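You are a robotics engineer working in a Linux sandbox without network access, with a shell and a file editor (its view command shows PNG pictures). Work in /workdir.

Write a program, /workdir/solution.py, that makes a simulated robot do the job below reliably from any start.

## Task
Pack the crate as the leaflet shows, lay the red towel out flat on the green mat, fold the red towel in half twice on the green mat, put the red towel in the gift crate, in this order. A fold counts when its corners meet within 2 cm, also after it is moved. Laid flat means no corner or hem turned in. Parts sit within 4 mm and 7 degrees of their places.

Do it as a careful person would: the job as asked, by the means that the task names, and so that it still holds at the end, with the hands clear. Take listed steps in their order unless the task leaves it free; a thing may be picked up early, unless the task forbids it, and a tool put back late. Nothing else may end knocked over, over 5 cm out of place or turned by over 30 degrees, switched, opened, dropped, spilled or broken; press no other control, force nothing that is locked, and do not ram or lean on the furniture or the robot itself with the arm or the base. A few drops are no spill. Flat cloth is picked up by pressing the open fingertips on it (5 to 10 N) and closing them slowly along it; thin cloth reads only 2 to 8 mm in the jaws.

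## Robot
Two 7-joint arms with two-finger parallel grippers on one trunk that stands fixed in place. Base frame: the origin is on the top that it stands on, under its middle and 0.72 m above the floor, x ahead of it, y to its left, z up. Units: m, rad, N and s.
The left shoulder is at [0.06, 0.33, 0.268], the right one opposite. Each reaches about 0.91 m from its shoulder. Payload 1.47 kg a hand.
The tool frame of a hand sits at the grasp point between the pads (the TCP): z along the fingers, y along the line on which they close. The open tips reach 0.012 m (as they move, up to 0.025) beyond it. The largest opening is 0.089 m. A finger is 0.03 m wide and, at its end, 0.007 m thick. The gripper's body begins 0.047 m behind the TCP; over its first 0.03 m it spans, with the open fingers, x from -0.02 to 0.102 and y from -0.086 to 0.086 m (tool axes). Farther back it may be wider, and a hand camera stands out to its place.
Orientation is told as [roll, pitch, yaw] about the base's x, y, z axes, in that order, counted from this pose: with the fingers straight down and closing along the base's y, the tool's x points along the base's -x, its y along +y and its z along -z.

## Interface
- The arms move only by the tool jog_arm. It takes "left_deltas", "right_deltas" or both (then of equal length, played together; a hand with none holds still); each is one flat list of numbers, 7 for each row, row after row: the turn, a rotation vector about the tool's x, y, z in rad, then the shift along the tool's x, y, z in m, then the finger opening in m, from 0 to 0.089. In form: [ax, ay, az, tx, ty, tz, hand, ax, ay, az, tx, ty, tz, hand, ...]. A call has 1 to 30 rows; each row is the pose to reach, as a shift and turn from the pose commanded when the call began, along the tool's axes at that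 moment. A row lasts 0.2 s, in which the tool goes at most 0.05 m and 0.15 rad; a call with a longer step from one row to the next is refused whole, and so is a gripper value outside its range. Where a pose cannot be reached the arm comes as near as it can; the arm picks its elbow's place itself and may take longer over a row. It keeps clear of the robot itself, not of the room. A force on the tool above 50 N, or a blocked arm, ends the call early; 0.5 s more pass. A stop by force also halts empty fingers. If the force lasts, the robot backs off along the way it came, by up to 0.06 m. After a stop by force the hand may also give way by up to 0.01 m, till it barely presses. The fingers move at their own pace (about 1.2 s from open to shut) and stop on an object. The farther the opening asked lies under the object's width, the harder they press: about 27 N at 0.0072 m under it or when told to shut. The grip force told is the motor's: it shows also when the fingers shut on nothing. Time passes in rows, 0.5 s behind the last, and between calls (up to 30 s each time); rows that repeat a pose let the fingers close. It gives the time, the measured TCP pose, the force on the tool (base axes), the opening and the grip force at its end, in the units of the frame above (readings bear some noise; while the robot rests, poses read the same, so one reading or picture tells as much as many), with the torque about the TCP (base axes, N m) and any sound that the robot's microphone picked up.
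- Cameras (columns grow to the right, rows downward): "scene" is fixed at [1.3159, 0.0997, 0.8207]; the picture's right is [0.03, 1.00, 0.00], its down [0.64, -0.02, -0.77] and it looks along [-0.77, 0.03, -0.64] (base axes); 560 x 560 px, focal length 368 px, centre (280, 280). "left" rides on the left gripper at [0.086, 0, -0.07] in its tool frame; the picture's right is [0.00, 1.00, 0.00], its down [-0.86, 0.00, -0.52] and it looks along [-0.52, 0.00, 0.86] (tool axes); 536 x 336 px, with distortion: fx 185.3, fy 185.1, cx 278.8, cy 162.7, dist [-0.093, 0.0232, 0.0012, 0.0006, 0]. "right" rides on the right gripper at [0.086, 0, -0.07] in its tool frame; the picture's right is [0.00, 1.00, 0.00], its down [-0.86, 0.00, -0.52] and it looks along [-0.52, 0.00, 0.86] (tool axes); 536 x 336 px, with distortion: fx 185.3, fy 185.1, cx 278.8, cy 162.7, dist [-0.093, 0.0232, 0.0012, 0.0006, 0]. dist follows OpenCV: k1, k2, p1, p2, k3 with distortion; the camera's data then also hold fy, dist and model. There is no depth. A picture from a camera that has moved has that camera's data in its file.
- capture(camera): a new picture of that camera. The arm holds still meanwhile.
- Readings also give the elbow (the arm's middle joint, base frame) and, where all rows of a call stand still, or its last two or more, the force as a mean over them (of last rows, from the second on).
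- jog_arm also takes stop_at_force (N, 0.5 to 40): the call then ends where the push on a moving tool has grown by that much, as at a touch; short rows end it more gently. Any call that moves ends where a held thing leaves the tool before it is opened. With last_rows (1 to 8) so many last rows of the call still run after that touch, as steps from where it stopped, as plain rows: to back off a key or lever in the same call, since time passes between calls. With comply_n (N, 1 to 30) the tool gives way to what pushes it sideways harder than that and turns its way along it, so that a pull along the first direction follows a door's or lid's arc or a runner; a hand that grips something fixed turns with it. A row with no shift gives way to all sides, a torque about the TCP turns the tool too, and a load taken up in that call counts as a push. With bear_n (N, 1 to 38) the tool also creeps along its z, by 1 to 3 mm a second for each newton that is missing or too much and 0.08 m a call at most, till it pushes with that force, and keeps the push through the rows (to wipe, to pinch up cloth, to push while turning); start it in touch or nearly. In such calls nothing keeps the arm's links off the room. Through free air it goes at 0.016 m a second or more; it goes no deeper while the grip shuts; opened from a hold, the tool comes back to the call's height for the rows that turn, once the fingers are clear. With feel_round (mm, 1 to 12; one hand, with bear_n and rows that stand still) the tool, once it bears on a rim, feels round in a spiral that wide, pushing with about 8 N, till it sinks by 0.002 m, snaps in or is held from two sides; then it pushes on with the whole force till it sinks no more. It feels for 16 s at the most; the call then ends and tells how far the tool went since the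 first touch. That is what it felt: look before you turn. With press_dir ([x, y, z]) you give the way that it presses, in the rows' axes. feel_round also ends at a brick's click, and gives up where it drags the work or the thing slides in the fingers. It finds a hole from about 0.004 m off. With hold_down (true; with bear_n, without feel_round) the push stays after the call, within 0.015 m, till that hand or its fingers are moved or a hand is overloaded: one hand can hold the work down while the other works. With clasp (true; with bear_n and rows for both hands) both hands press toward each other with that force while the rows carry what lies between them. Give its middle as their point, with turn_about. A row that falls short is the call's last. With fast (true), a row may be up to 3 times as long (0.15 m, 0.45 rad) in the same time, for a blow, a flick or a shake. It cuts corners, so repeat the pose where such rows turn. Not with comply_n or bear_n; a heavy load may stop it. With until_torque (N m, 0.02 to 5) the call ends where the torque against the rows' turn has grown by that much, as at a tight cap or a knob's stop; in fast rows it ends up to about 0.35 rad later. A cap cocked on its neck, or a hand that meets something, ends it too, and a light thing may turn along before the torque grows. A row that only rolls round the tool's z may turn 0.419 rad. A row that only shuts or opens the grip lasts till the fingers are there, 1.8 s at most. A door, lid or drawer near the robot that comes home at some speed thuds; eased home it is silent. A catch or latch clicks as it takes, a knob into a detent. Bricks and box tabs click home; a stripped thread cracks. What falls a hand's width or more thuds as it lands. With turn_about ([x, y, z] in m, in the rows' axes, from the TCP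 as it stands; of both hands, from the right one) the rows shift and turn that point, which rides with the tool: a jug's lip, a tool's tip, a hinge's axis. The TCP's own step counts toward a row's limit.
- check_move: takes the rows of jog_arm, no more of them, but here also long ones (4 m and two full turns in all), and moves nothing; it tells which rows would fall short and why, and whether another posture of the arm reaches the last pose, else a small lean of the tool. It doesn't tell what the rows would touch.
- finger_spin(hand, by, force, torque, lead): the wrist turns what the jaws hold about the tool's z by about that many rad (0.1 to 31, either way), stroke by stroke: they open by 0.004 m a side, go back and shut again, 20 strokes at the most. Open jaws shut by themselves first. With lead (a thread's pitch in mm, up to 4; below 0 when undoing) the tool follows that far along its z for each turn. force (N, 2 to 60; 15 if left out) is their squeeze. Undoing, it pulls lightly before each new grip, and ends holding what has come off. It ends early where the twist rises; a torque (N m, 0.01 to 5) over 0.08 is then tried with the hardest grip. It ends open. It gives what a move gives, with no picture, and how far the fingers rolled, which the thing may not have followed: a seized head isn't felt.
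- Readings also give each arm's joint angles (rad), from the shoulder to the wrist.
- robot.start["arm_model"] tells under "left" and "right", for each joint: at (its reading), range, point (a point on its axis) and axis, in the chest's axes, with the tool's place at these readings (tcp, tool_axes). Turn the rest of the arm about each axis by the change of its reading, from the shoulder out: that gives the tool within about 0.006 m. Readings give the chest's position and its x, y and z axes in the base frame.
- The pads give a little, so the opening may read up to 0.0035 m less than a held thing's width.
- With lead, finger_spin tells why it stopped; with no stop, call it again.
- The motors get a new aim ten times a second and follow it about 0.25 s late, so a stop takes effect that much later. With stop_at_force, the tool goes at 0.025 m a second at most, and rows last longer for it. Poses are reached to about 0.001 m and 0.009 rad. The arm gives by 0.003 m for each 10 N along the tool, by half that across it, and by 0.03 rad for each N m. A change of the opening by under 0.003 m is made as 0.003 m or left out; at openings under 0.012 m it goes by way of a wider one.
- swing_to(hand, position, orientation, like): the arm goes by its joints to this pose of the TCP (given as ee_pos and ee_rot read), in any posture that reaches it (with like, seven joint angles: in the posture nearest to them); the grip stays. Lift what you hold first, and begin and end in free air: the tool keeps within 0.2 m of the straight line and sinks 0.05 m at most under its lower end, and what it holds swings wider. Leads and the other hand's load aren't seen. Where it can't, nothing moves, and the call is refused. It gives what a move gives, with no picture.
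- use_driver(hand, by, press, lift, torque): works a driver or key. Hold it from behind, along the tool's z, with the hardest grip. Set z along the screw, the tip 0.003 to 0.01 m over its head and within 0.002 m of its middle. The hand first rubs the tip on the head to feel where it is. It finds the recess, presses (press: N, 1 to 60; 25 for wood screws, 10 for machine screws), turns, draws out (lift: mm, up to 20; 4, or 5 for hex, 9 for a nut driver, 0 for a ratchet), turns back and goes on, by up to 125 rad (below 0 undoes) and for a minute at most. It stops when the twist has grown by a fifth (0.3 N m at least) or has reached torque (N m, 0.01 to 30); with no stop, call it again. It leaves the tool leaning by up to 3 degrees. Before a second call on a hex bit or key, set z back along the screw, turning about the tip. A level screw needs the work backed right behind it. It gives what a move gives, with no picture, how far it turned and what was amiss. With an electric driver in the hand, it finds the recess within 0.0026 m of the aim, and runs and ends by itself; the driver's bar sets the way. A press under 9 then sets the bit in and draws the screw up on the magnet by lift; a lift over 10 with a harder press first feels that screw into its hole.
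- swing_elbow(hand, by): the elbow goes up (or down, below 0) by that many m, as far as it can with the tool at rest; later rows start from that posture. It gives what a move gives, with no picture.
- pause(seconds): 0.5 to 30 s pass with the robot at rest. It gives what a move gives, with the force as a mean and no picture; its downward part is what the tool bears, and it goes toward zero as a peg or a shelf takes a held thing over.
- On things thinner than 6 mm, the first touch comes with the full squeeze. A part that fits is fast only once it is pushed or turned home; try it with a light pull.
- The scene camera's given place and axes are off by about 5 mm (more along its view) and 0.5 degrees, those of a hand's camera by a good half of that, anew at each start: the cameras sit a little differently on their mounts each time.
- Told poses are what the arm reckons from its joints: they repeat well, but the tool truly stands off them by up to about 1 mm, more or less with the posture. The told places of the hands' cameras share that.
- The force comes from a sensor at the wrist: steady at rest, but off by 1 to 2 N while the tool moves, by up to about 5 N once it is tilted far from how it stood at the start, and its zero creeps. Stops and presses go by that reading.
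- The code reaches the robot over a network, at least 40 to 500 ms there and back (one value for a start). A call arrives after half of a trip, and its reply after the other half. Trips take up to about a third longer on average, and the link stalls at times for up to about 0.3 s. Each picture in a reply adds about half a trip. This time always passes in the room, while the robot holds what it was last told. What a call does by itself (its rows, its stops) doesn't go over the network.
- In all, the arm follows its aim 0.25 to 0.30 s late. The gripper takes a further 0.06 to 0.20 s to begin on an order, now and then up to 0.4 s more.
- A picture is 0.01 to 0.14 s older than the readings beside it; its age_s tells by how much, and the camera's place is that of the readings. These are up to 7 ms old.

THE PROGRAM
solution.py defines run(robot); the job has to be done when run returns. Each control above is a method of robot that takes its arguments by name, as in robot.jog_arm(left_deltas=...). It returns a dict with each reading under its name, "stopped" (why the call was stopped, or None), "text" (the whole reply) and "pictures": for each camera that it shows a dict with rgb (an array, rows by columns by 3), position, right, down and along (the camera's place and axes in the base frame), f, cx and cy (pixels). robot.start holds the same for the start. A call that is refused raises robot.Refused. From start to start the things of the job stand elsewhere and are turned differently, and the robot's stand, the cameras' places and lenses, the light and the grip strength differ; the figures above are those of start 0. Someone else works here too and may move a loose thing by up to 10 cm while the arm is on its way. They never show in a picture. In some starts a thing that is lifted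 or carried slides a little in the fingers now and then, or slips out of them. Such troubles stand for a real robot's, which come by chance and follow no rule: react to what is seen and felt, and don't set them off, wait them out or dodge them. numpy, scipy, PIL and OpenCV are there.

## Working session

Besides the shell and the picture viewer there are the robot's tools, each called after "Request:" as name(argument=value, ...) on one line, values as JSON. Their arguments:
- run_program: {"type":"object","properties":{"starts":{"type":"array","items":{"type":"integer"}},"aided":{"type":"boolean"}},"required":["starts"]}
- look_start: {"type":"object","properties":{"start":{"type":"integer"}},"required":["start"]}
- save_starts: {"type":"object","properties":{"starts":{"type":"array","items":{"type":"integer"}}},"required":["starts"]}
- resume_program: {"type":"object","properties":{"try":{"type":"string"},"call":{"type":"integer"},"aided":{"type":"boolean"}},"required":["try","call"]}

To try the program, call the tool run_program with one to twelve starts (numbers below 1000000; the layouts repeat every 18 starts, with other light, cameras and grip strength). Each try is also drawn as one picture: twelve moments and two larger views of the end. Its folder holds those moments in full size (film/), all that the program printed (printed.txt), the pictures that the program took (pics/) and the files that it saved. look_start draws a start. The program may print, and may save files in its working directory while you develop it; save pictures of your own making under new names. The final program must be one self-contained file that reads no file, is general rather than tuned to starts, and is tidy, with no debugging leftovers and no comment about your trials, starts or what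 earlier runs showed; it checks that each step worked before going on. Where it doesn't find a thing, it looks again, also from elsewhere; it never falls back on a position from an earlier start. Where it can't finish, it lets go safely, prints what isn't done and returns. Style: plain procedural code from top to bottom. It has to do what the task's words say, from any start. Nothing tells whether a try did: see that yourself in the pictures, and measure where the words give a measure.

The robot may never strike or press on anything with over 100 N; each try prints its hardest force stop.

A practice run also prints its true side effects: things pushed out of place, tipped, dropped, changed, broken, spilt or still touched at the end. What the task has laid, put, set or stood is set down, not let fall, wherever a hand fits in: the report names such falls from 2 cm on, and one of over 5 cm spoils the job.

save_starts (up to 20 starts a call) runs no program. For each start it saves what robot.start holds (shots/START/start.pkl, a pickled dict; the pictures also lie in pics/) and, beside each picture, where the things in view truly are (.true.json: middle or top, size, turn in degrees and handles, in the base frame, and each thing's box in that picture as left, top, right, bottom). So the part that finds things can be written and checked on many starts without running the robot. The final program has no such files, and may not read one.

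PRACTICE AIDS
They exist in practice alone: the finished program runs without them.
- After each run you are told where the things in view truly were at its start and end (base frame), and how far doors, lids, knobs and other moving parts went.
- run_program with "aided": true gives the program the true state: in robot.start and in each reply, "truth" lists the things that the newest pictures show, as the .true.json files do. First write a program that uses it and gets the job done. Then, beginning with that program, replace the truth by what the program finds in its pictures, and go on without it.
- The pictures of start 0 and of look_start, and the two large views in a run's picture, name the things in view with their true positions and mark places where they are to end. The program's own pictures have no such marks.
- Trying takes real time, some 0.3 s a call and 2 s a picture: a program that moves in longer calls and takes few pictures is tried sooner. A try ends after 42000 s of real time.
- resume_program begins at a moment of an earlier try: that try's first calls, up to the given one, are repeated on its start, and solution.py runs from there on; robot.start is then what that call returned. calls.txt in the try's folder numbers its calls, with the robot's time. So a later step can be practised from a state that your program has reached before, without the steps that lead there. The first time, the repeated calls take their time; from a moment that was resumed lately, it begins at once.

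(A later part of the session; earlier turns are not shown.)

View /workdir/viz/a.png

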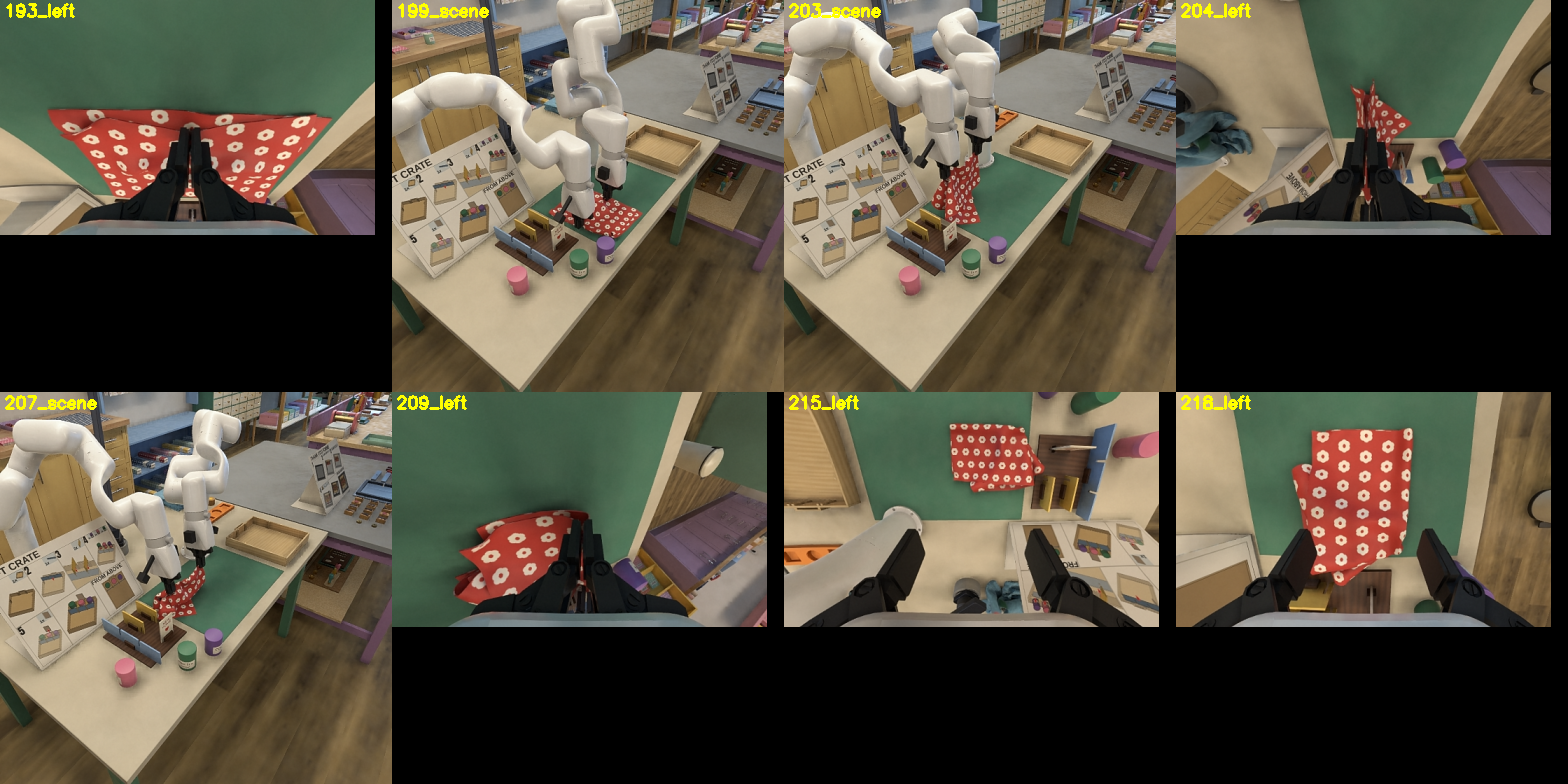

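```bash
cd /workdir && ls && wc -l src/*.py dev/h.py && cat src/a_motion.py
```

```text
dev
lg.py
mont.py
pics
runs
shots
show.py
solution.py
src
start0
tl.sh
viz
  228 src/a_motion.py
  206 src/b_vision.py
  130 src/c_things.py
  268 src/d_pack.py
  189 src/e_towel.py
   64 dev/h.py
 1085 total
"""Packs the gift crate, lays the towel flat, folds it twice and puts it into the crate."""
import cv2
import numpy as np
from scipy import ndimage
from scipy.optimize import least_squares
from scipy.spatial.transform import Rotation
from scipy.special import expit

UP = np.array([0.0, 0.0, 1.0])
DOWN_POSE = np.diag([-1.0, 1.0, -1.0])      # tool axes at roll = pitch = yaw = 0
CAMERA_AT = np.array([0.086, 0.0, -0.07])   # hand camera, in the tool frame
CAMERA_AXES = np.array([[0, 1, 0], [-0.8558, 0, -0.5173], [-0.5173, 0, 0.8558]]).T
HANDS = ("left", "right")
OPEN = 0.089
SAFE_HEIGHT = 0.34     # of a hand that passes over the leaflet

state = {}      # the robot, its last readings, the openings asked and what was found so far


class Trouble(Exception):
    """A step could not be finished."""


# ---------------------------------------------------------------- geometry

def turn(vector):
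    return cv2.Rodrigues(np.asarray(vector, float))[0]


def turn_between(a, b):
    """Rotation vector, in base axes, that takes the axes a to the axes b."""
    return Rotation.from_matrix(b @ a.T).as_rotvec()


def along(angle):
    return np.array([np.cos(angle), np.sin(angle), 0.0])


def heading(vector):
    return np.arctan2(vector[1], vector[0])


def norm(vector):
    return float(np.linalg.norm(vector))


def unit(vector):
    return vector / max(norm(vector), 1e-9)


def wrap(angle, period=2 * np.pi):
    return (angle + period / 2) % period - period / 2


def at_height(point, z):
    return np.array([point[0], point[1], z])


def tool_axes(yaw, lean=(0, 0, 0)):
    """Fingers down at that yaw, then tipped toward the level vector lean by its length."""
    return turn(np.cross(lean, UP)) @ turn(yaw * UP) @ DOWN_POSE


def yaw_and_lean(axes):
    fingers = axes[:, 2]
    lean = unit(at_height(fingers, 0)) * np.arccos(np.clip(-fingers[2], -1, 1))
    return heading(-(turn(np.cross(UP, lean)) @ axes)[:, 0]), lean


# ---------------------------------------------------------------- moving the arms

def pose(hand):
    now = state["now"]
    axes = Rotation.from_euler("xyz", now[hand + "_ee_rot"]).as_matrix() @ DOWN_POSE
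    return np.array(now[hand + "_ee_pos"]), axes


def aim(hand):
    return state["aim"].get(hand) or pose(hand)


def opening(hand):
    return state["now"][hand + "_gripper_width"]


def force(hand):
    return np.array(state["now"][hand + "_force"])


def wrench(hand):
    return np.array([state["now"][hand + "_force"], state["now"][hand + "_ft_torque"]])


def shoulder(hand):
    return state["shoulder"][hand]


def deltas(hand, rows):
    """Rows of (place, axes, opening) in the form that the arm takes; turns may pass half a round."""
    (here, axes), flat, last = aim(hand), [], np.zeros(3)
    for place, row_axes, width in rows:
        twist = axes.T @ turn_between(axes, row_axes)
        last = min(twist, twist - 2 * np.pi * unit(twist), key=lambda other: norm(other - last))
        flat += [*last, *(axes.T @ (place - here)), width]
    return {hand + "_deltas": [float(value) for value in flat]}


def play(paths, **options):
    """Runs rows of (place, axes[, opening]) for one or both hands; tells whether it was stopped."""
    count = max(len(rows) for rows in paths.values())
    for first in range(0, count, 30):
        orders = {}
        for hand, rows in paths.items():
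            part = []
            for row in (rows + rows[-1:] * count)[first:min(first + 30, count)]:
                if len(row) > 2:
                    state["asked"][hand] = row[2]
                part.append((*row[:2], state["asked"][hand]))
            orders.update(deltas(hand, part))
            state["aim"][hand] = part[-1][:2]
        state["now"] = state["robot"].jog_arm(**orders, **options)
        for hand in paths:
            follow_aim(hand, bool(state["now"]["stopped"] or "bear_n" in options))
        if state["now"]["stopped"] or "out of reach" in state["now"]["text"]:
            return True
    return False


def follow_aim(hand, lost):
    """Keeps track of the commanded pose, which the readings only show in coarse steps."""
    (place, axes), (true_place, true_axes) = aim(hand), pose(hand)
    shift, twist = true_place - place, turn_between(axes, true_axes)
    lost = lost or norm(shift) > 0.01 or norm(twist) > 0.06
    share = 1.0 if lost else 0.2 if norm(force(hand)) < 1.5 else 0.0
    state["aim"][hand] = place + share * shift, turn(share * twist) @ axes


def line(start, end, step=0.04, count=None):
    shift, twist = end[0] - start[0], turn_between(start[1], end[1])
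    count = count or int(max(norm(shift) / step, norm(twist) / 0.13)) + 1
    return [(start[0] + shift * k / count, turn(twist * k / count) @ start[1])
            for k in range(1, count + 1)]


def polar(hand, place, axes):
    """A pose about the shoulder. The yaw is counted so that the last joint never meets its stop."""
    out = place - shoulder(hand)
    bearing = heading(out)
    yaw, lean = yaw_and_lean(axes)
    return np.r_[norm(out[:2]), bearing, place[2], (yaw - bearing) % (2 * np.pi),
                 (turn(-bearing * UP) @ lean)[:2]]


def arc(hand, start, end, step=0.04):
    """Rows that lead round the arm's own base instead of past it."""
    a, b = polar(hand, *start), polar(hand, *end)
    wrist = np.pi - state["wrist sense"][hand] * state["now"][hand + "_joint angles"][6]
    a[3] = wrist + wrap(a[3] - wrist)
    for count in range(1, 300):
        rows = []
        for k in range(count + 1):
            reach, bearing, z, yaw, lean_x, lean_y = a + (b - a) * k / count
            rows.append((at_height(shoulder(hand) + reach * along(bearing), z),
                         tool_axes(yaw + bearing, turn(bearing * UP) @ [lean_x, lean_y, 0])))
        if all(norm(q[0] - p[0]) < step and norm(turn_between(p[1], q[1])) < 0.13
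               for p, q in zip(rows, rows[1:])):
            return rows[1:]


def move(hand, place, axes=None, width=None, step=0.04, **options):
    if width is not None:
        state["asked"][hand] = width
    start = aim(hand)
    return play({hand: line(start, (place, start[1] if axes is None else axes), step)}, **options)


def travel(hand, place, axes, height, width=None):
    """Up to a clear height, round the base, and down to the place."""
    if width is not None:
        state["asked"][hand] = width
    start = aim(hand)
    lifted = (at_height(start[0], max(height, start[0][2])), start[1])
    above = (at_height(place, max(height, place[2])), axes)
    rows = line(start, lifted) if height > start[0][2] + 0.002 else []
    rows += arc(hand, lifted, above)
    rows += line(above, (place, axes)) if above[0][2] > place[2] + 0.002 else []
    if play({hand: rows}):
        raise Trouble(f"the {hand} arm could not go where it was sent")
    raise_elbow(hand)


def descend(hand, z, touch, step=0.005):
    """Straight down to z, or till the push has grown by touch; tells whether it met something."""
    place, axes = aim(hand)
    touched = move(hand, at_height(place, z), step=step, stop_at_force=touch)
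    if touched:
        place, axes = line((place, axes), pose(hand), count=2)[0]
        state["aim"][hand] = at_height(place, pose(hand)[0][2]), axes
    return touched


def rise(hand, z):
    move(hand, at_height(aim(hand)[0], max(z, aim(hand)[0][2])))


def set_fingers(hand, width):
    play({hand: [(*aim(hand), width)]})


def can_reach(hand, place, axes):
    rows = arc(hand, aim(hand), (at_height(place, max(place[2], 0.15)), axes))
    rows = rows[::-1][::len(rows) // 10 + 1][::-1] + [(place, axes)]
    orders = deltas(hand, [(*row, state["asked"][hand]) for row in rows])
    return "short" not in state["robot"].check_move(**orders)["text"]


def wrist_turn(hand, place, yaw):
    """How far a yaw at that place turns the wrist from the middle of its range."""
    return abs(wrap(yaw - heading(place - shoulder(hand)) - np.pi))


def raise_elbow(hand):
    """Brings an elbow that has swung out sideways back over the line from shoulder to wrist."""
    place, axes = pose(hand)
    sideways = np.cross(UP, unit(at_height(place - 0.25 * axes[:, 2] - shoulder(hand), 0)))
    if abs((np.array(state["now"][hand + "_elbow"]) - shoulder(hand)) @ sideways) > 0.06:
        state["now"] = state["robot"].swing_elbow(hand=hand, by=0.3)
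        follow_aim(hand, True)
```

```bash
cd /workdir && cat src/e_towel.py && cat dev/h.py && cat solution.py
```

```text
# ---------------------------------------------------------------- seeing the towel

TOWEL = np.array([0.375, 0.27])
MAP_CELL = 0.002


def other(hand):
    return HANDS[hand == "left"]


def on_mat(u, v, z=0.0):
    return at_height(shifted(state["mat"], u, v), MAT_TOP + z)


def disc(radius):
    return cv2.getStructuringElement(cv2.MORPH_ELLIPSE, (2 * radius + 1,) * 2)


def largest_part(mask):
    parts, count = ndimage.label(mask)
    return parts == 1 + np.argmax(np.bincount(parts.ravel(), minlength=2)[1:])


def cloth_on(picture, points):
    """Which points of a grid with 2 mm between them the towel covers, its white flowers included."""
    hue, saturation, value = np.moveaxis(picture["hsv"], -1, 0)
    red = coloured(picture, "red") & picture["free"]
    pale = (saturation < 0.45) & (value > 0.55) & ~coloured(picture, "green") & picture["free"]
    red, pale = np.moveaxis(sample(np.dstack([red, pale]), project(picture, points)) > 0.5, -1, 0)
    red = cv2.morphologyEx(red.astype(np.uint8), cv2.MORPH_OPEN, disc(1))
    parts, count = ndimage.label(pale)
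    flowers = pale & (np.bincount(parts.ravel()) < 200)[parts]
    cloth = cv2.morphologyEx(red | flowers, cv2.MORPH_CLOSE, disc(3))
    return ndimage.binary_fill_holes(largest_part(cloth & cv2.dilate(red, disc(7))))


def towel_map(hand, centre):
    """A grid on the table and the towel's part of it, as seen from above that place."""
    yaw = state["mat"][2] + np.pi / 2
    yaw = min(yaw, yaw + np.pi, key=lambda yaw: wrist_turn(hand, centre, yaw))
    travel(hand, *viewpoint(at_height(centre, 0.36), yaw, 0.2), 0.2, OPEN)
    cells = grid(centre, 0.4, MAP_CELL) + (MAT_TOP + 0.002) * UP
    return cells, cloth_on(look(hand), cells)


def peaks(cells, cloth):
    """The sharp points of the towel's outline, each with the direction from it into the cloth."""
    kernel = disc(13) / disc(13).sum()
    filled = cv2.filter2D(cloth * 1.0, -1, kernel)
    filled[~cloth] = 1
    found = []
    for index in np.argwhere((filled < 0.37) & (filled == ndimage.minimum_filter(filled, 15))):
        tip = cells[tuple(index)]
        near = cells[cloth & (np.linalg.norm(cells - tip, axis=-1) < 0.03)]
        found.append((tip, unit(near.mean(0) - tip)))
    return found


# ---------------------------------------------------------------- taking hold of it

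def pinch(hand, middle, inward, toward, span, scoop=0.0, press=7.0):
    """Presses the open fingertips on the cloth to both sides of middle and closes them slowly.

    With scoop, the hand leans by that much so that the outer finger runs on the mat and sweeps a
    hem up against the inner one, which stays in place. The camera is on the side of toward.
    """
    side = np.cross(inward, UP)
    axes = tool_axes(heading(side if side @ toward < 0 else -side), scoop * inward)
    middle = middle - 0.022 * scoop * inward
    travel(hand, at_height(middle, 0.06), axes, 0.12, span)
    descend(hand, 0.034, press)
    widths = np.r_[[span] * 4, np.linspace(span, 0, 9)[1:], [0.0] * 3]
    for _ in range(2):
        start = at_height(middle, aim(hand)[0][2])
        rows = [(start + (scoop > 0) * (span - width) / 2 * inward, axes, width) for width in widths]
        if not play({hand: rows}, bear_n=press):
            break
        widths = widths[widths < opening(hand)]
    rise(hand, 0.04)
    note("pinched", hand, mm(middle), opening(hand), state["now"][hand + "_grip_force"])
    return holds_cloth(hand)


def unpinch(inwards, span, press=3.0):
    """Presses the held ridges on what lies below and draws them flat with the outer fingers."""
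    widths = np.r_[[0.0] * 5, np.linspace(0, span, 7)[2:], span]
    play({hand: [(aim(hand)[0] - width / 2 * inward, aim(hand)[1], width) for width in widths]
          for hand, inward in inwards.items()}, bear_n=press)
    carry({hand: (aim(hand)[0] - 0.06 * aim(hand)[1][:, 2], aim(hand)[1]) for hand in inwards})


def holds_cloth(hand):
    return opening(hand) > 0.001


def pointing(hand):
    """The way that a hand points when it holds the towel in the air."""
    return heading(state["hanging"] - shoulder(hand)) - (1.0 if hand == "left" else 0.0)


def level_hand(hand, lean=1.4):
    return tool_axes(pointing(hand) + np.pi, lean * along(pointing(hand)))


def farthest_seen(picture, top):
    """The towel's point that seems farthest from top, taken to lie in the upright plane under it."""
    across = np.cross(UP, unit(at_height(top - camera(picture)[0], 0)))
    plane = (top + np.arange(-0.2, 0.2, MAP_CELL)[:, None] * across
             - np.arange(0, 0.65, MAP_CELL)[:, None, None] * UP)
    points = plane[cloth_on(picture, plane)]
    if len(points) < 300:
        raise Trouble("the towel does not hang from the hand")
    return points[np.argmax(np.linalg.norm((points - top) * [1.3, 1.3, 1], axis=1))]


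def matched_point(pictures, seen):
    """Moves a point along the last picture's line of sight to where all show the same pattern round it."""
    eye = camera(pictures[-1])[0]
    offsets = grid((0, 0), 0.04, MAP_CELL).reshape(-1, 3)
    patch = seen + offsets[:, :1] * np.cross(UP, unit(seen - eye)) + offsets[:, 1:2] * UP
    scales = np.arange(0.45, 1.55, 0.01)
    patches = eye + scales[:, None, None] * (patch - eye)
    reds = [sample(cv2.GaussianBlur(coloured(picture, "red") * 1.0, (0, 0), 2.5), project(picture, patches))
            for picture in pictures]
    weights = np.exp(-(offsets ** 2).sum(1) / (2 * 0.02 ** 2))
    unlike = sum((red - reds[-1]) ** 2 @ weights for red in reds[:-1])
    return eye + scales[np.argmin(unlike)] * (seen - eye)


def lowest_corner(hand, top):
    """Where the lowest corner is of the towel that hangs from top, from views of the free hand."""
    ahead, aside = along(pointing(hand)), along(pointing(hand) + np.pi / 2)
    tip, pictures = top - 0.28 * UP, []
    for side in (0.0, -0.05, 0.05, 0.0):
        z = max(tip[2], 0.43)
        travel(hand, at_height(top, z) - 0.17 * ahead + side * aside, level_hand(hand), 0.0, OPEN)
        pictures.append(look(hand))
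        tip = farthest_seen(pictures[-1], top)
    return matched_point(pictures[1:], tip)


def take_lowest(hand):
    """Takes the lowest corner of the towel that the other hand holds up; gives the length between."""
    top = pose(other(hand))[0]
    tip = lowest_corner(hand, top)
    note("lowest", mm(tip), norm(top - tip), corners())
    grip = tip + 0.012 * UP
    lean = np.interp(grip[2], [0.33, 0.41, 0.5], [1.1, 1.4, 1.75])     # keeps the wrist above the leaflet
    move(hand, grip - 0.09 * along(pointing(hand)), level_hand(hand, lean))
    move(hand, grip, step=0.02)
    set_fingers(hand, 0.0)
    return norm(top - tip)


def carry(goals, step=0.03, **options):
    """Moves both hands together in straight lines to their (place, axes)."""
    count = max(len(line(aim(hand), goal, step)) for hand, goal in goals.items())
    return play({hand: line(aim(hand), goal, count=count) for hand, goal in goals.items()}, **options)


def along_hem(hand, lean=(0, 0)):
    """Fingers down with the camera toward the other hand, tipped by lean in the mat's frame."""
    mat = state["mat"][2]
    return tool_axes(mat + np.pi * (hand == "left"), turn(mat * UP) @ [*lean, 0])


def hold_out(right, way, length, right_lean, left_lean=0.0, step=0.03):
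    """Carries the towel to where the right hand is at right and the left one length from it."""
    carry({"right": (right, along_hem("right", (0, right_lean))),
           "left": (right + length * unit(way), along_hem("left", (0, left_lean)))}, step)


def tighten(shortest, longest):
    """Draws the hands apart till the towel pulls at them; gives their distance."""
    right, way = aim("right")[0], unit(aim("left")[0] - aim("right")[0])
    slack = None
    for length in np.arange(shortest, longest, 0.012):
        move("left", right + length * way)
        pull = (force("right") - force("left")) @ way / 2
        slack = pull if slack is None else slack
        if pull > slack + 1.2:
            break
    note("taut", length, pull - slack)
    return length - 0.006


def let_go(away=(0, 0, 0)):
    play({hand: [(*aim(hand), 0.025)] for hand in HANDS})
    carry({hand: (at_height(aim(hand)[0] + away, max(0.13, aim(hand)[0][2])), aim(hand)[1]) for hand in HANDS})
"dev harness: builds the solution from src/ and logs each call"
import glob,time,numpy as np,pickle
np.set_printoptions(precision=4,suppress=True,linewidth=170)
LOG=[]
class Spy:
    def __init__(s,robot): s.r=robot; s.Refused=robot.Refused; s.start=robot.start; s.truth=robot.start.get('truth'); s.f=open('log.txt','a'); s.n=0
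    def __getattr__(s,name):
        def call(**kw):
            t=time.time(); s.n+=1
            try: r=getattr(s.r,name)(**kw)
            except s.r.Refused as e:
                print(s.n,name,'REFUSED',e,file=s.f,flush=True); raise
            if 'truth' in r: s.truth=r['truth']
            if name=='capture': print(s.n,name,kw,file=s.f,flush=True); return r
            if name=='check_move': print(s.n,name,r['text'],file=s.f,flush=True); return r
            extra=[l for l in r['text'].split('\n') if not l.startswith(('time_s','left_','right_','chest','left joints','right joints'))]
            hs=[h for h in('left','right') if h+'_deltas' in kw or kw.get('hand')==h] or ['left','right']
            o={k:v for k,v in kw.items() if 'deltas' not in k and k not in('like','position','orientation','hand')}
            for h in hs:
                print(f"{s.n} {name[:5]} t={r['time_s']} ({time.time()-t:.0f}) {h[0]} n={len(kw.get(h+'_deltas',[]))//7} p={r[h+'_ee_pos']} r={r[h+'_ee_rot']} F={r[h+'_force']} T={r[h+'_ft_torque']} w={r[h+'_gripper_width']} g={r[h+'_grip_force']} q={np.round(r[h+'_joint angles'],2).tolist()}",o or '',extra or '',file=s.f,flush=True)
            return r
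        return call
    def note(s,*a): print('#',*a,file=s.f,flush=True)
def source(): return '\n\n'.join(open(f).read() for f in sorted(glob.glob('/workdir/src/*.py')))
exec(compile(source(),'src','exec'),globals())
def init(robot):
    spy=Spy(robot); st=robot.start
    state.update(robot=spy,now=st,aim={},places={},chance=np.random.default_rng(0),mount={h:np.zeros(6) for h in HANDS},gains={h:np.ones(3) for h in HANDS},asked={h:(min(OPEN,st[h+'_gripper_width']) if st[h+'_grip_force']<3 else 0.0) for h in HANDS},
        shoulder={'left':np.array([.06,.33,.268]),'right':np.array([.06,-.33,.268])})
    mod=pickle.load(open('/workdir/shots/0/start.pkl','rb'))['arm_model']
    state['wrist sense']={h:np.sign(np.dot(mod[h]['axis'][6],mod[h]['tool_axes'][2])) for h in HANDS}
    return spy
def note(*a): state['robot'].note(*a)
def thing(name): return [t for t in state['robot'].truth if t['name']==name]
s_=np.sqrt(.5); U=np.array([-s_,s_,0]); V=np.array([s_,s_,0]); MAT=np.array([0.29,0.368,0.003])
def M(u,v,z=0.): return MAT+u*U+v*V+z*UP
def toM(p): d=np.array(p)-MAT; return np.array([d@U,d@V,d[2]])
rad=np.radians
def corners():
    t=thing('red towel')
    return (' '.join('(%d,%d,%d)'%tuple(np.round(toM(c)*1e3)) for c in t[0]['own_corners']),t[0]['lies_open'],t[0]['top_z']) if t else None
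def packed(robot):
    r=init(robot); state.update(pickle.load(open('/workdir/dev/state0.pkl','rb')))
    state['mat']=np.array([0.29,0.368,rad(-45)]); state['hanging']=M(-0.15,0.05); return r
def shot(c='scene'):
    state['robot'].capture(camera=c); note('towel',corners())
def bare(robot):
    r=init(robot); state['mat']=np.array([0.29,0.368,rad(-45)]); state['hanging']=M(-0.15,0.02)
    P=look_round({'right':[40]}); park('right'); P+=look_round({'left':[15]}); balance_colours(P); return r
def guarded(f):
    def run(robot):
        try: f(robot)
        except Exception as e:
            import traceback; note('FAILED',repr(e),[(x.name,x.lineno) for x in traceback.extract_tb(e.__traceback__)][1:5])
    return run

def mm(p): return '(%d,%d,%d)'%tuple(np.round(toM(p)*1e3))
def stroke(hand,a,b,axes,gap):
    off=-0.025*axes[:,2]+(gap+0.007*abs(axes[2,1])+0.015*abs(axes[2,0]))*UP
    move(hand,a+off+0.05*UP,axes,0.0); move(hand,a+off,step=0.015)
    move(hand,b+off,step=0.01); move(hand,b+off-0.04*axes[:,2]); shot(hand)
def resumed(robot):
    r=packed(robot); state['mount']['left'][:]=0; state['gains']={h:np.ones(3) for h in HANDS}; return r
def tilt(axes,lean): return turn(np.cross(lean,UP))@axes
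import sys; sys.path.insert(0,'/workdir')
from dev.h import *
def both(hand,edge,inw,span=0.042,press=7):
    yaw=heading(inw)
    def row(c,l,z,w=span): return (at_height(edge+(c-0.022*l)*inw,z),tool_axes(yaw,l*inw),w)
    p=row(0,-0.08,0.06); travel(hand,p[0],p[1],0.12,span); descend(hand,0.034,7); z=aim(hand)[0][2]
    rows=[row(0,-0.08,z)]*5+[row(c,-0.08,z) for c in np.linspace(0,0.023,6)[1:]]+[row(0.023,l,z) for l in np.linspace(-0.08,0.12,5)]+[row(0.023,0.12,z)]*2
    rows+=[row(0.023,0.12,z,w) for w in np.r_[np.linspace(span,0,9)[1:],0,0,0]]
    play({hand:rows},bear_n=press); rise(hand,0.04); note('both',opening(hand),state['now'][hand+'_grip_force'])
@guarded
def run(robot):
    r=resumed(robot)
    v=0.027
    both('left',M(-0.022,v),-U); shot('left'); pinch('right',M(-0.211,v),V,-U,0.042); shot()
    (pr,ar),(pl,al)=aim('right'),aim('left')
    def go(v,z,lean,step=0.03):
        carry({'right':(M(toM(pr)[0],v,z),tilt(ar,lean)),'left':(M(toM(pl)[0],v,z),tilt(al,lean))},step)
    go(v,0.12,0*V); go(-0.07,0.19,0*V); r.pause(seconds=1.5); shot(); shot('left')
    go(-0.08,0.16,0*V); go(-0.04,0.115,0.2*V,0.015); shot()
    go(0.06,0.04,0.5*V,0.02); shot('left')
    play({h:[(*aim(h),0.03)] for h in HANDS}); carry({h:(aim(h)[0]+0.08*UP,aim(h)[1]) for h in HANDS}); stand_by('right')
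    cells,cloth=towel_map('left',M(-0.1,0.0)); note('fold',corners())
    travel('left',*viewpoint(M(-0.1,0.02,0.2),rad(-45),0.35),0.12,OPEN); shot('left')
```

```bash
cd /workdir && cat src/b_vision.py src/c_things.py
```

```text
# ---------------------------------------------------------------- pictures

# Each colour: its range of hue in degrees, its least saturation, and weights on red, green and
# blue that make it stand out from the table.
COLOURS = {
    "wood": ((24, 44), 0.36, (1.0, 0.0, 0.0)),
    "green": ((105, 175), 0.12, (-1.0, 1.0, 0.0)),
    "blue": ((190, 240), 0.1, (-1.0, 0.0, 1.0)),
    "yellow": ((38, 62), 0.48, (0.0, 1.0, -1.2)),
    "pink": ((325, 360), 0.11, (1.0, -1.0, 0.0)),
    "purple": ((255, 310), 0.1, (0.0, -1.0, 1.0)),
    "white": ((0, 360), 0.0, (0.0, 0.0, 0.7)),
    "red": ((342, 376), 0.45, (1.0, -1.0, 0.0)),
}


def prepared(picture, hand):
    rgb = (np.asarray(picture["rgb"]) * state["gains"][hand]).astype(np.float32)
    hsv = cv2.cvtColor(cv2.GaussianBlur(rgb, (0, 0), 0.7) / 255, cv2.COLOR_RGB2HSV)
    fingers = (hsv[..., 2] < 0.27) & (hsv[..., 1] * hsv[..., 2] < 0.075)
    fingers[:172] = False
    fingers[274:] = True
    fingers = cv2.morphologyEx(fingers.astype(np.uint8), cv2.MORPH_OPEN, np.ones((3, 3)))
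    return {"hand": hand, "raw": picture, "rgb": rgb, "hsv": hsv,
            "free": cv2.dilate(fingers, np.ones((7, 7))) == 0,
            "told": (np.array(picture["position"]),
                     np.array([picture["right"], picture["down"], picture["along"]]).T),
            "focal": np.array([picture["f"], picture.get("fy", picture["f"])]),
            "centre": np.array([picture["cx"], picture["cy"]]), "dist": np.array(picture["dist"])}


def look(hand):
    return prepared(state["robot"].capture(camera=hand)["pictures"][hand], hand)


def viewpoint(eye, yaw, tilt):
    """The pose that puts the camera at eye, with the fingers tipped by tilt toward its side."""
    axes = tool_axes(yaw, -tilt * along(yaw))
    return eye - axes @ CAMERA_AT, axes


def camera(picture):
    """The camera's place and axes, corrected for how it really sits on its mount."""
    (place, axes), mount = picture["told"], state["mount"][picture["hand"]]
    return place + axes @ mount[:3], axes @ turn(mount[3:])


def project(picture, points):
    place, axes = camera(picture)
    seen = (points - place) @ axes
    x, y = (seen[..., k] / np.maximum(seen[..., 2], 1e-3) for k in (0, 1))
    k1, k2, p1, p2, k3 = picture["dist"]
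    r2 = x * x + y * y
    gain = 1 + r2 * (k1 + r2 * (k2 + r2 * k3))
    bent = np.stack([x * gain + 2 * p1 * x * y + p2 * (r2 + 2 * x * x),
                     y * gain + 2 * p2 * x * y + p1 * (r2 + 2 * y * y)], -1)
    return np.clip(picture["centre"] + picture["focal"] * bent, -5000, 5000)


def sample(image, pixels, border=cv2.BORDER_CONSTANT):
    flat = pixels.reshape(len(pixels), -1, 2).astype(np.float32)
    values = cv2.remap(image.astype(np.float32), flat, None, cv2.INTER_LINEAR, borderMode=border)
    return values.reshape(pixels.shape[:-1] + image.shape[2:])


def coloured(picture, colour):
    (low, high), least, _ = COLOURS[colour]
    hue, saturation, value = np.moveaxis(picture["hsv"], -1, 0)
    return ((hue - low) % 360 < high - low) & (saturation > least) & (value > 0.18)


def contrast(picture, colour):
    return picture["rgb"] @ np.array(COLOURS[colour][2], np.float32)


# ---------------------------------------------------------------- a rough search from above

CELL = 0.005


def grid(centre, reach, cell=CELL):
    steps = np.arange(-reach, reach + cell / 2, cell)
    return np.stack([*np.meshgrid(centre[0] + steps, centre[1] + steps, indexing="ij"),
                     np.zeros((len(steps), len(steps)))], -1)


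def votes(pictures, colour, heights, cells, ignore=None):
    """For each cell, the share of the views that show the colour at these heights above it."""
    hits, views = 0.0, 0.0
    for picture in pictures:
        free = picture["free"] & ~ignore(picture) if ignore else picture["free"]
        layers = np.dstack([coloured(picture, colour) & free, free])
        for z in heights:
            seen = sample(layers, project(picture, cells + z * UP))
            hits, views = hits + seen[..., 0], views + seen[..., 1]
    return hits / np.maximum(views, 1.3 * len(heights))


def search(layer, cells, size, yaws, count=1, margin=0.006):
    """The best (score, [x, y, yaw]) of a rectangle, or of a disc, that is full inside and empty around."""
    offsets = grid((0, 0), norm(size) / 2 + 0.035)
    scores = []
    for yaw in yaws:
        local = offsets @ turn(yaw * UP)
        beyond = (np.max(np.abs(local[..., :2]) - np.array(size) / 2, -1) if len(size) == 2
                  else np.linalg.norm(local, axis=-1) - size[0] / 2)
        inside, around = beyond < 0.002, (beyond > margin) & (beyond < margin + 0.014)
        kernels = [inside / inside.sum() - side / side.sum()
                   for side in (around & (local[..., 1] > 0), around & (local[..., 1] < 0))]
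        scores.append(np.min([cv2.filter2D(layer.astype(float), -1, kernel) for kernel in kernels], 0))
    best, which = np.max(scores, 0), np.argmax(scores, 0)
    found = []
    for _ in range(count):
        index = np.unravel_index(np.argmax(best), best.shape)
        found.append((best[index], np.r_[cells[index][:2], yaws[which[index]]]))
        best[np.linalg.norm(cells - cells[index], axis=-1) < 0.045] = -1
    return found


# ---------------------------------------------------------------- fitting outlines to pictures

def edge(start, end, face, other, spacing, least=1):
    """Samples (point, half length, face normal, face normal) of the edge between two faces."""
    start, end = np.array(start, float), np.array(end, float)
    count = max(least, round(norm(end - start) / spacing))
    step = (end - start) / count
    return [(start + (k + 0.5) * step, 0.35 * step, face, other) for k in range(count)]


def prism(corners, low, high, spacing):
    """The edges of an upright convex solid; its corners go round counter-clockwise."""
    corners = [at_height(corner, 0) for corner in corners]
    edges, least = [], 4 if len(corners) == 4 else 1
    for before, a, b in zip(corners[-1:] + corners, corners, corners[1:] + corners):
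        side, last_side = unit(np.cross(b - a, UP)), unit(np.cross(a - before, UP))
        edges += edge(a + high * UP, b + high * UP, UP, side, spacing, least)
        edges += edge(a + low * UP, b + low * UP, -UP, side, spacing, least)
        edges += edge(a + low * UP, a + high * UP, side, last_side, spacing)
    return np.array(edges)


def rectangle(length, width):
    return [np.array([x * length, y * width]) / 2 for x, y in ((1, 1), (-1, 1), (-1, -1), (1, -1))]


def level_frame(place):
    return at_height(place, 0), turn(place[2] * UP)


def find_edges(picture, outline, frame, colour, reach):
    """Which samples of the outline are in view and found, and where and across what they lie."""
    origin, axes = frame
    points, half, face, other = (outline[:, k] @ axes.T for k in range(4))
    points = points + origin
    sight = camera(picture)[0] - points
    on_outline = (((sight * face).sum(1) > 0) != ((sight * other).sum(1) > 0)) | (face == other).all(1)
    pixels = project(picture, points)
    tangent = project(picture, points + half) - pixels
    normal = tangent[:, ::-1] * [-1, 1] / (np.linalg.norm(tangent, axis=1, keepdims=True) + 1e-9)
    outward = project(picture, points + 1e-4 * (face + other)) - pixels
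    normal *= np.sign((normal * outward).sum(1, keepdims=True))
    across = np.arange(-reach - 1.5, reach + 1.6, 0.25)
    patch = (pixels[:, None, None] + across[:, None, None] * normal[:, None, None]
             + np.linspace(-1, 1, 5)[:, None] * tangent[:, None, None])
    profile = sample(contrast(picture, colour), patch, cv2.BORDER_REPLICATE).mean(2)
    fall = -4 * ndimage.gaussian_filter1d(profile, 2.5, axis=1, order=1)
    peak = np.argmax(fall[:, 6:-6], 1) + 6
    a, b, c = (fall[np.arange(len(peak)), peak + k] for k in (-1, 0, 1))
    offset = across[peak] + 0.125 * np.clip((a - c) / np.minimum(a - 2 * b + c, -1e-6), -2, 2)
    in_view = on_outline & (sample(picture["free"], pixels[:, None] + [[-3, -3], [3, 3]]).min(1) > 0.9)
    found = in_view & (b >= np.maximum(a, c)) & (b > 3.5)
    return in_view, found, pixels + offset[:, None] * normal, normal, np.minimum(b / 14, 1)


def fit(pictures, outline, colour, guess, reaches=(4, 2.5, 1.5), frame=level_frame, calibrate=False):
    """Moves a guess till the outline lies on the pictures' edges; also gives the share that does.

    With calibrate, the seat of the camera on its mount is found along with it.
    """
    hand, count = pictures[0]["hand"], len(guess)
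    values = np.r_[guess, state["mount"][hand] if calibrate else []]
    stiffness = np.r_[[150.0, 150.0, 15.0][:count], [100.0] * 3, [60.0] * 3][:len(values)]

    def misses(trial, edges, expected=None):
        if calibrate:
            state["mount"][hand] = trial[count:].copy()
        origin, axes = frame(trial[:count])
        gaps = [((project(picture, origin + outline[found, 0] @ axes.T) - pixels[found])
                 * normal[found]).sum(1) * (1 if expected is None else weight[found])
                for picture, (_, found, pixels, normal, weight) in zip(pictures, edges)]
        return np.concatenate(gaps if expected is None else gaps + [(trial - expected) * stiffness])

    for reach in reaches:
        edges = [find_edges(picture, outline, frame(values[:count]), colour, reach)
                 for picture in pictures]
        expected = np.r_[values[:count], np.zeros(6)][:len(values)]
        values = least_squares(misses, values, args=(edges, expected), loss="soft_l1",
                               f_scale=0.15 * reach, x_scale=1e-3, max_nfev=12).x
        gaps = misses(values, edges)
    in_view = sum(seen[0].sum() for seen in edges)
    return values[:count], (np.abs(gaps) < 0.6 * reaches[-1]).sum() / max(in_view, 8)


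def best_fit(pictures, outline, colour, guesses, reaches=(4, 2.5, 1.5)):
    return max((fit(pictures, outline, colour, guess, reaches) for guess in guesses),
               key=lambda result: result[1])
# ---------------------------------------------------------------- the things of the job

# The crate in its own frame: x across it, y from the back with the pocket to the front.
RIM, FLOOR, WALL = 0.0415, 0.005, 0.0056
HALF_WIDTH, HALF_DEPTH = 0.1178, 0.1347
GROOVE, RIB = 0.0054, 0.0058
SIDE_GROOVES_Y, BACK_GROOVES_X = -0.0559, 0.039
POCKET_HALF_WIDTH, POCKET_Y = 0.0288, -0.1431

MAT_SIZE, MAT_TOP, MAT_GREEN = (0.456, 0.346), 0.003, np.array([0.68, 1.0, 0.79])
RACK_TOP, BOARD_THICKNESS, TIN_WIDTH = 0.006, 0.004, 0.053

# Boards: colour, length and height. Tins: colour and height.
BOARDS = {"long divider": ("blue", 0.234, 0.05), "first short divider": ("yellow", 0.088, 0.05),
          "second short divider": ("yellow", 0.088, 0.05), "greeting board": ("white", 0.056, 0.085)}
DIVIDERS = list(BOARDS)[:3]
TINS = {"tea tin": ("green", 0.070), "candle tin": ("pink", 0.062), "cocoa tin": ("purple", 0.066)}

# Where the leaflet puts them: x, y and yaw in the crate's frame. A short divider's notch is ahead.
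CELLS_X, CELLS_Y = 0.0794, -0.0963
PLACES = {"long divider": (0.0, SIDE_GROOVES_Y, 0.0),
          "first short divider": (-BACK_GROOVES_X, -0.0899, np.pi / 2),
          "second short divider": (BACK_GROOVES_X, -0.0899, np.pi / 2),
          "tea tin": (CELLS_X, CELLS_Y, 0.0), "candle tin": (0.0, CELLS_Y, 0.0),
          "cocoa tin": (-CELLS_X, CELLS_Y, 0.0), "greeting board": (0.0, POCKET_Y, 0.0)}


def crate_outline():
    """The edges of the light top of the crate's walls, ribs and pocket."""
    edges = []

    def add(start, end, outward, spacing=0.018):
        outward = at_height(outward, 0)
        edges.extend(edge(at_height(start, RIM), at_height(end, RIM), outward, outward, spacing))

    x, y, groove_y = HALF_WIDTH, HALF_DEPTH, SIDE_GROOVES_Y
    for side in (-1, 1):
        add((side * x, 0.005 - y), (side * x, groove_y - 0.012), (-side, 0))
        add((side * x, groove_y + 0.012), (side * x, y - 0.005), (-side, 0))
        add((side * (x + WALL), -y), (side * (x + WALL), y), (side, 0))
        add((side * (x - 0.005), -y), (side * (BACK_GROOVES_X + 0.012), -y), (0, 1))
        add((side * x, -y - WALL), (side * (POCKET_HALF_WIDTH + 0.008), -y - WALL), (0, -1))
        add((side * POCKET_HALF_WIDTH, -y - WALL), (side * POCKET_HALF_WIDTH, -y - 2 * WALL), (-side, 0))
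        add((-POCKET_HALF_WIDTH, POCKET_Y + side * WALL / 2), (POCKET_HALF_WIDTH, POCKET_Y + side * WALL / 2),
            (0, -side), 0.01)
        for rib in (-1, 1):
            for off, facing in ((rib * GROOVE / 2, -rib), (rib * (GROOVE / 2 + RIB), rib)):
                add((side * x, groove_y + off), (side * (x - RIB), groove_y + off), (0, facing))
                add((side * BACK_GROOVES_X + off, -y), (side * BACK_GROOVES_X + off, RIB - y), (facing, 0))
    add((0.012 - BACK_GROOVES_X, -y), (BACK_GROOVES_X - 0.012, -y), (0, 1))
    add((0.005 - x, y), (x - 0.005, y), (0, -1))
    add((-x, y + WALL), (x, y + WALL), (0, 1))
    return np.array(edges)


def board_outline(name, foot):
    _, length, height = BOARDS[name]
    return prism(rectangle(length, BOARD_THICKNESS), foot, foot + height, 0.008)


def tin_outline(name, foot):
    corners = [TIN_WIDTH / 2 * along(angle) for angle in np.radians(np.arange(0, 360, 10))]
    return prism(corners, foot, foot + TINS[name][1], 0.012)


def mat_outline():
    return prism(rectangle(*MAT_SIZE), 0.0, MAT_TOP, 0.02)


def shifted(place, x, y, yaw=0.0):
    """A place (x, y, yaw) that is given in the frame of another."""
    return np.r_[(at_height(place, 0) + turn(place[2] * UP) @ [x, y, 0])[:2], place[2] + yaw]


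def mat_pixels(picture):
    corners = [at_height(shifted(state["mat"], *corner), MAT_TOP) for corner in rectangle(*MAT_SIZE)]
    rim = [a + share * (b - a) for a, b in zip(corners, corners[1:] + corners) for share in np.arange(0, 1, 0.05)]
    mask = np.zeros(picture["free"].shape, np.uint8)
    cv2.fillPoly(mask, [project(picture, np.array(rim)).astype(np.int32)], 1)
    return cv2.dilate(mask, np.ones((7, 7))) > 0


# ---------------------------------------------------------------- finding them

WORK_AREA = ((0.35, 0.05), 0.85)
HALF_TURN = np.radians(np.arange(0, 180, 3))


def spot_mat(pictures):
    cells = grid(*WORK_AREA)
    layer = votes(pictures, "green", [MAT_TOP], cells) + votes(pictures, "red", [MAT_TOP], cells)
    score, guess = search(layer, cells, MAT_SIZE, HALF_TURN)[0]
    return fit(pictures, mat_outline(), "green", guess, (6, 4, 3))[0] if score > 0.5 else None


def balance_colours(pictures):
    """Takes each camera's colour cast out of its pictures, with the mat's green as the measure."""
    for hand in HANDS:
        greens = [picture["rgb"][mat_pixels(picture) & coloured(picture, "green")]
                  for picture in pictures if picture["hand"] == hand]
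        if sum(map(len, greens)) > 2000:
            green = np.median(np.concatenate(greens), 0)
            state["gains"][hand] = state["gains"][hand] * MAT_GREEN * green[1] / green
    return [prepared(picture["raw"], picture["hand"]) for picture in pictures]


def spot_crate(pictures, area=WORK_AREA):
    cells = grid(*area)
    size = (2 * (HALF_WIDTH + WALL), 2 * (HALF_DEPTH + WALL))
    score, guess = search(votes(pictures, "wood", [RIM], cells), cells, size, HALF_TURN)[0]
    state["score"] = score
    return guess if score > 0.3 else None


def spot_tin(pictures, name, area=WORK_AREA):
    colour, height = TINS[name]
    cells = grid(*area)
    layer = votes(pictures, colour, [height], cells, mat_pixels if colour == "green" else None)
    score, guess = search(layer, cells, (TIN_WIDTH,), [0.0])[0]
    state["score"] = score
    return guess if score > 0.35 else None


def spot_boards(pictures, name, area=WORK_AREA, yaws=HALF_TURN, count=1):
    colour, length, height = BOARDS[name]
    cells = grid(*area)
    layer = votes(pictures, colour, RACK_TOP + height * np.array([0.4, 0.6, 0.8]), cells)
    found = search(layer, cells, (length, 0.01), yaws, count, margin=0.01)
    state["score"] = [f[0] for f in found]
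    return [guess for score, guess in found if score > 0.2]
```

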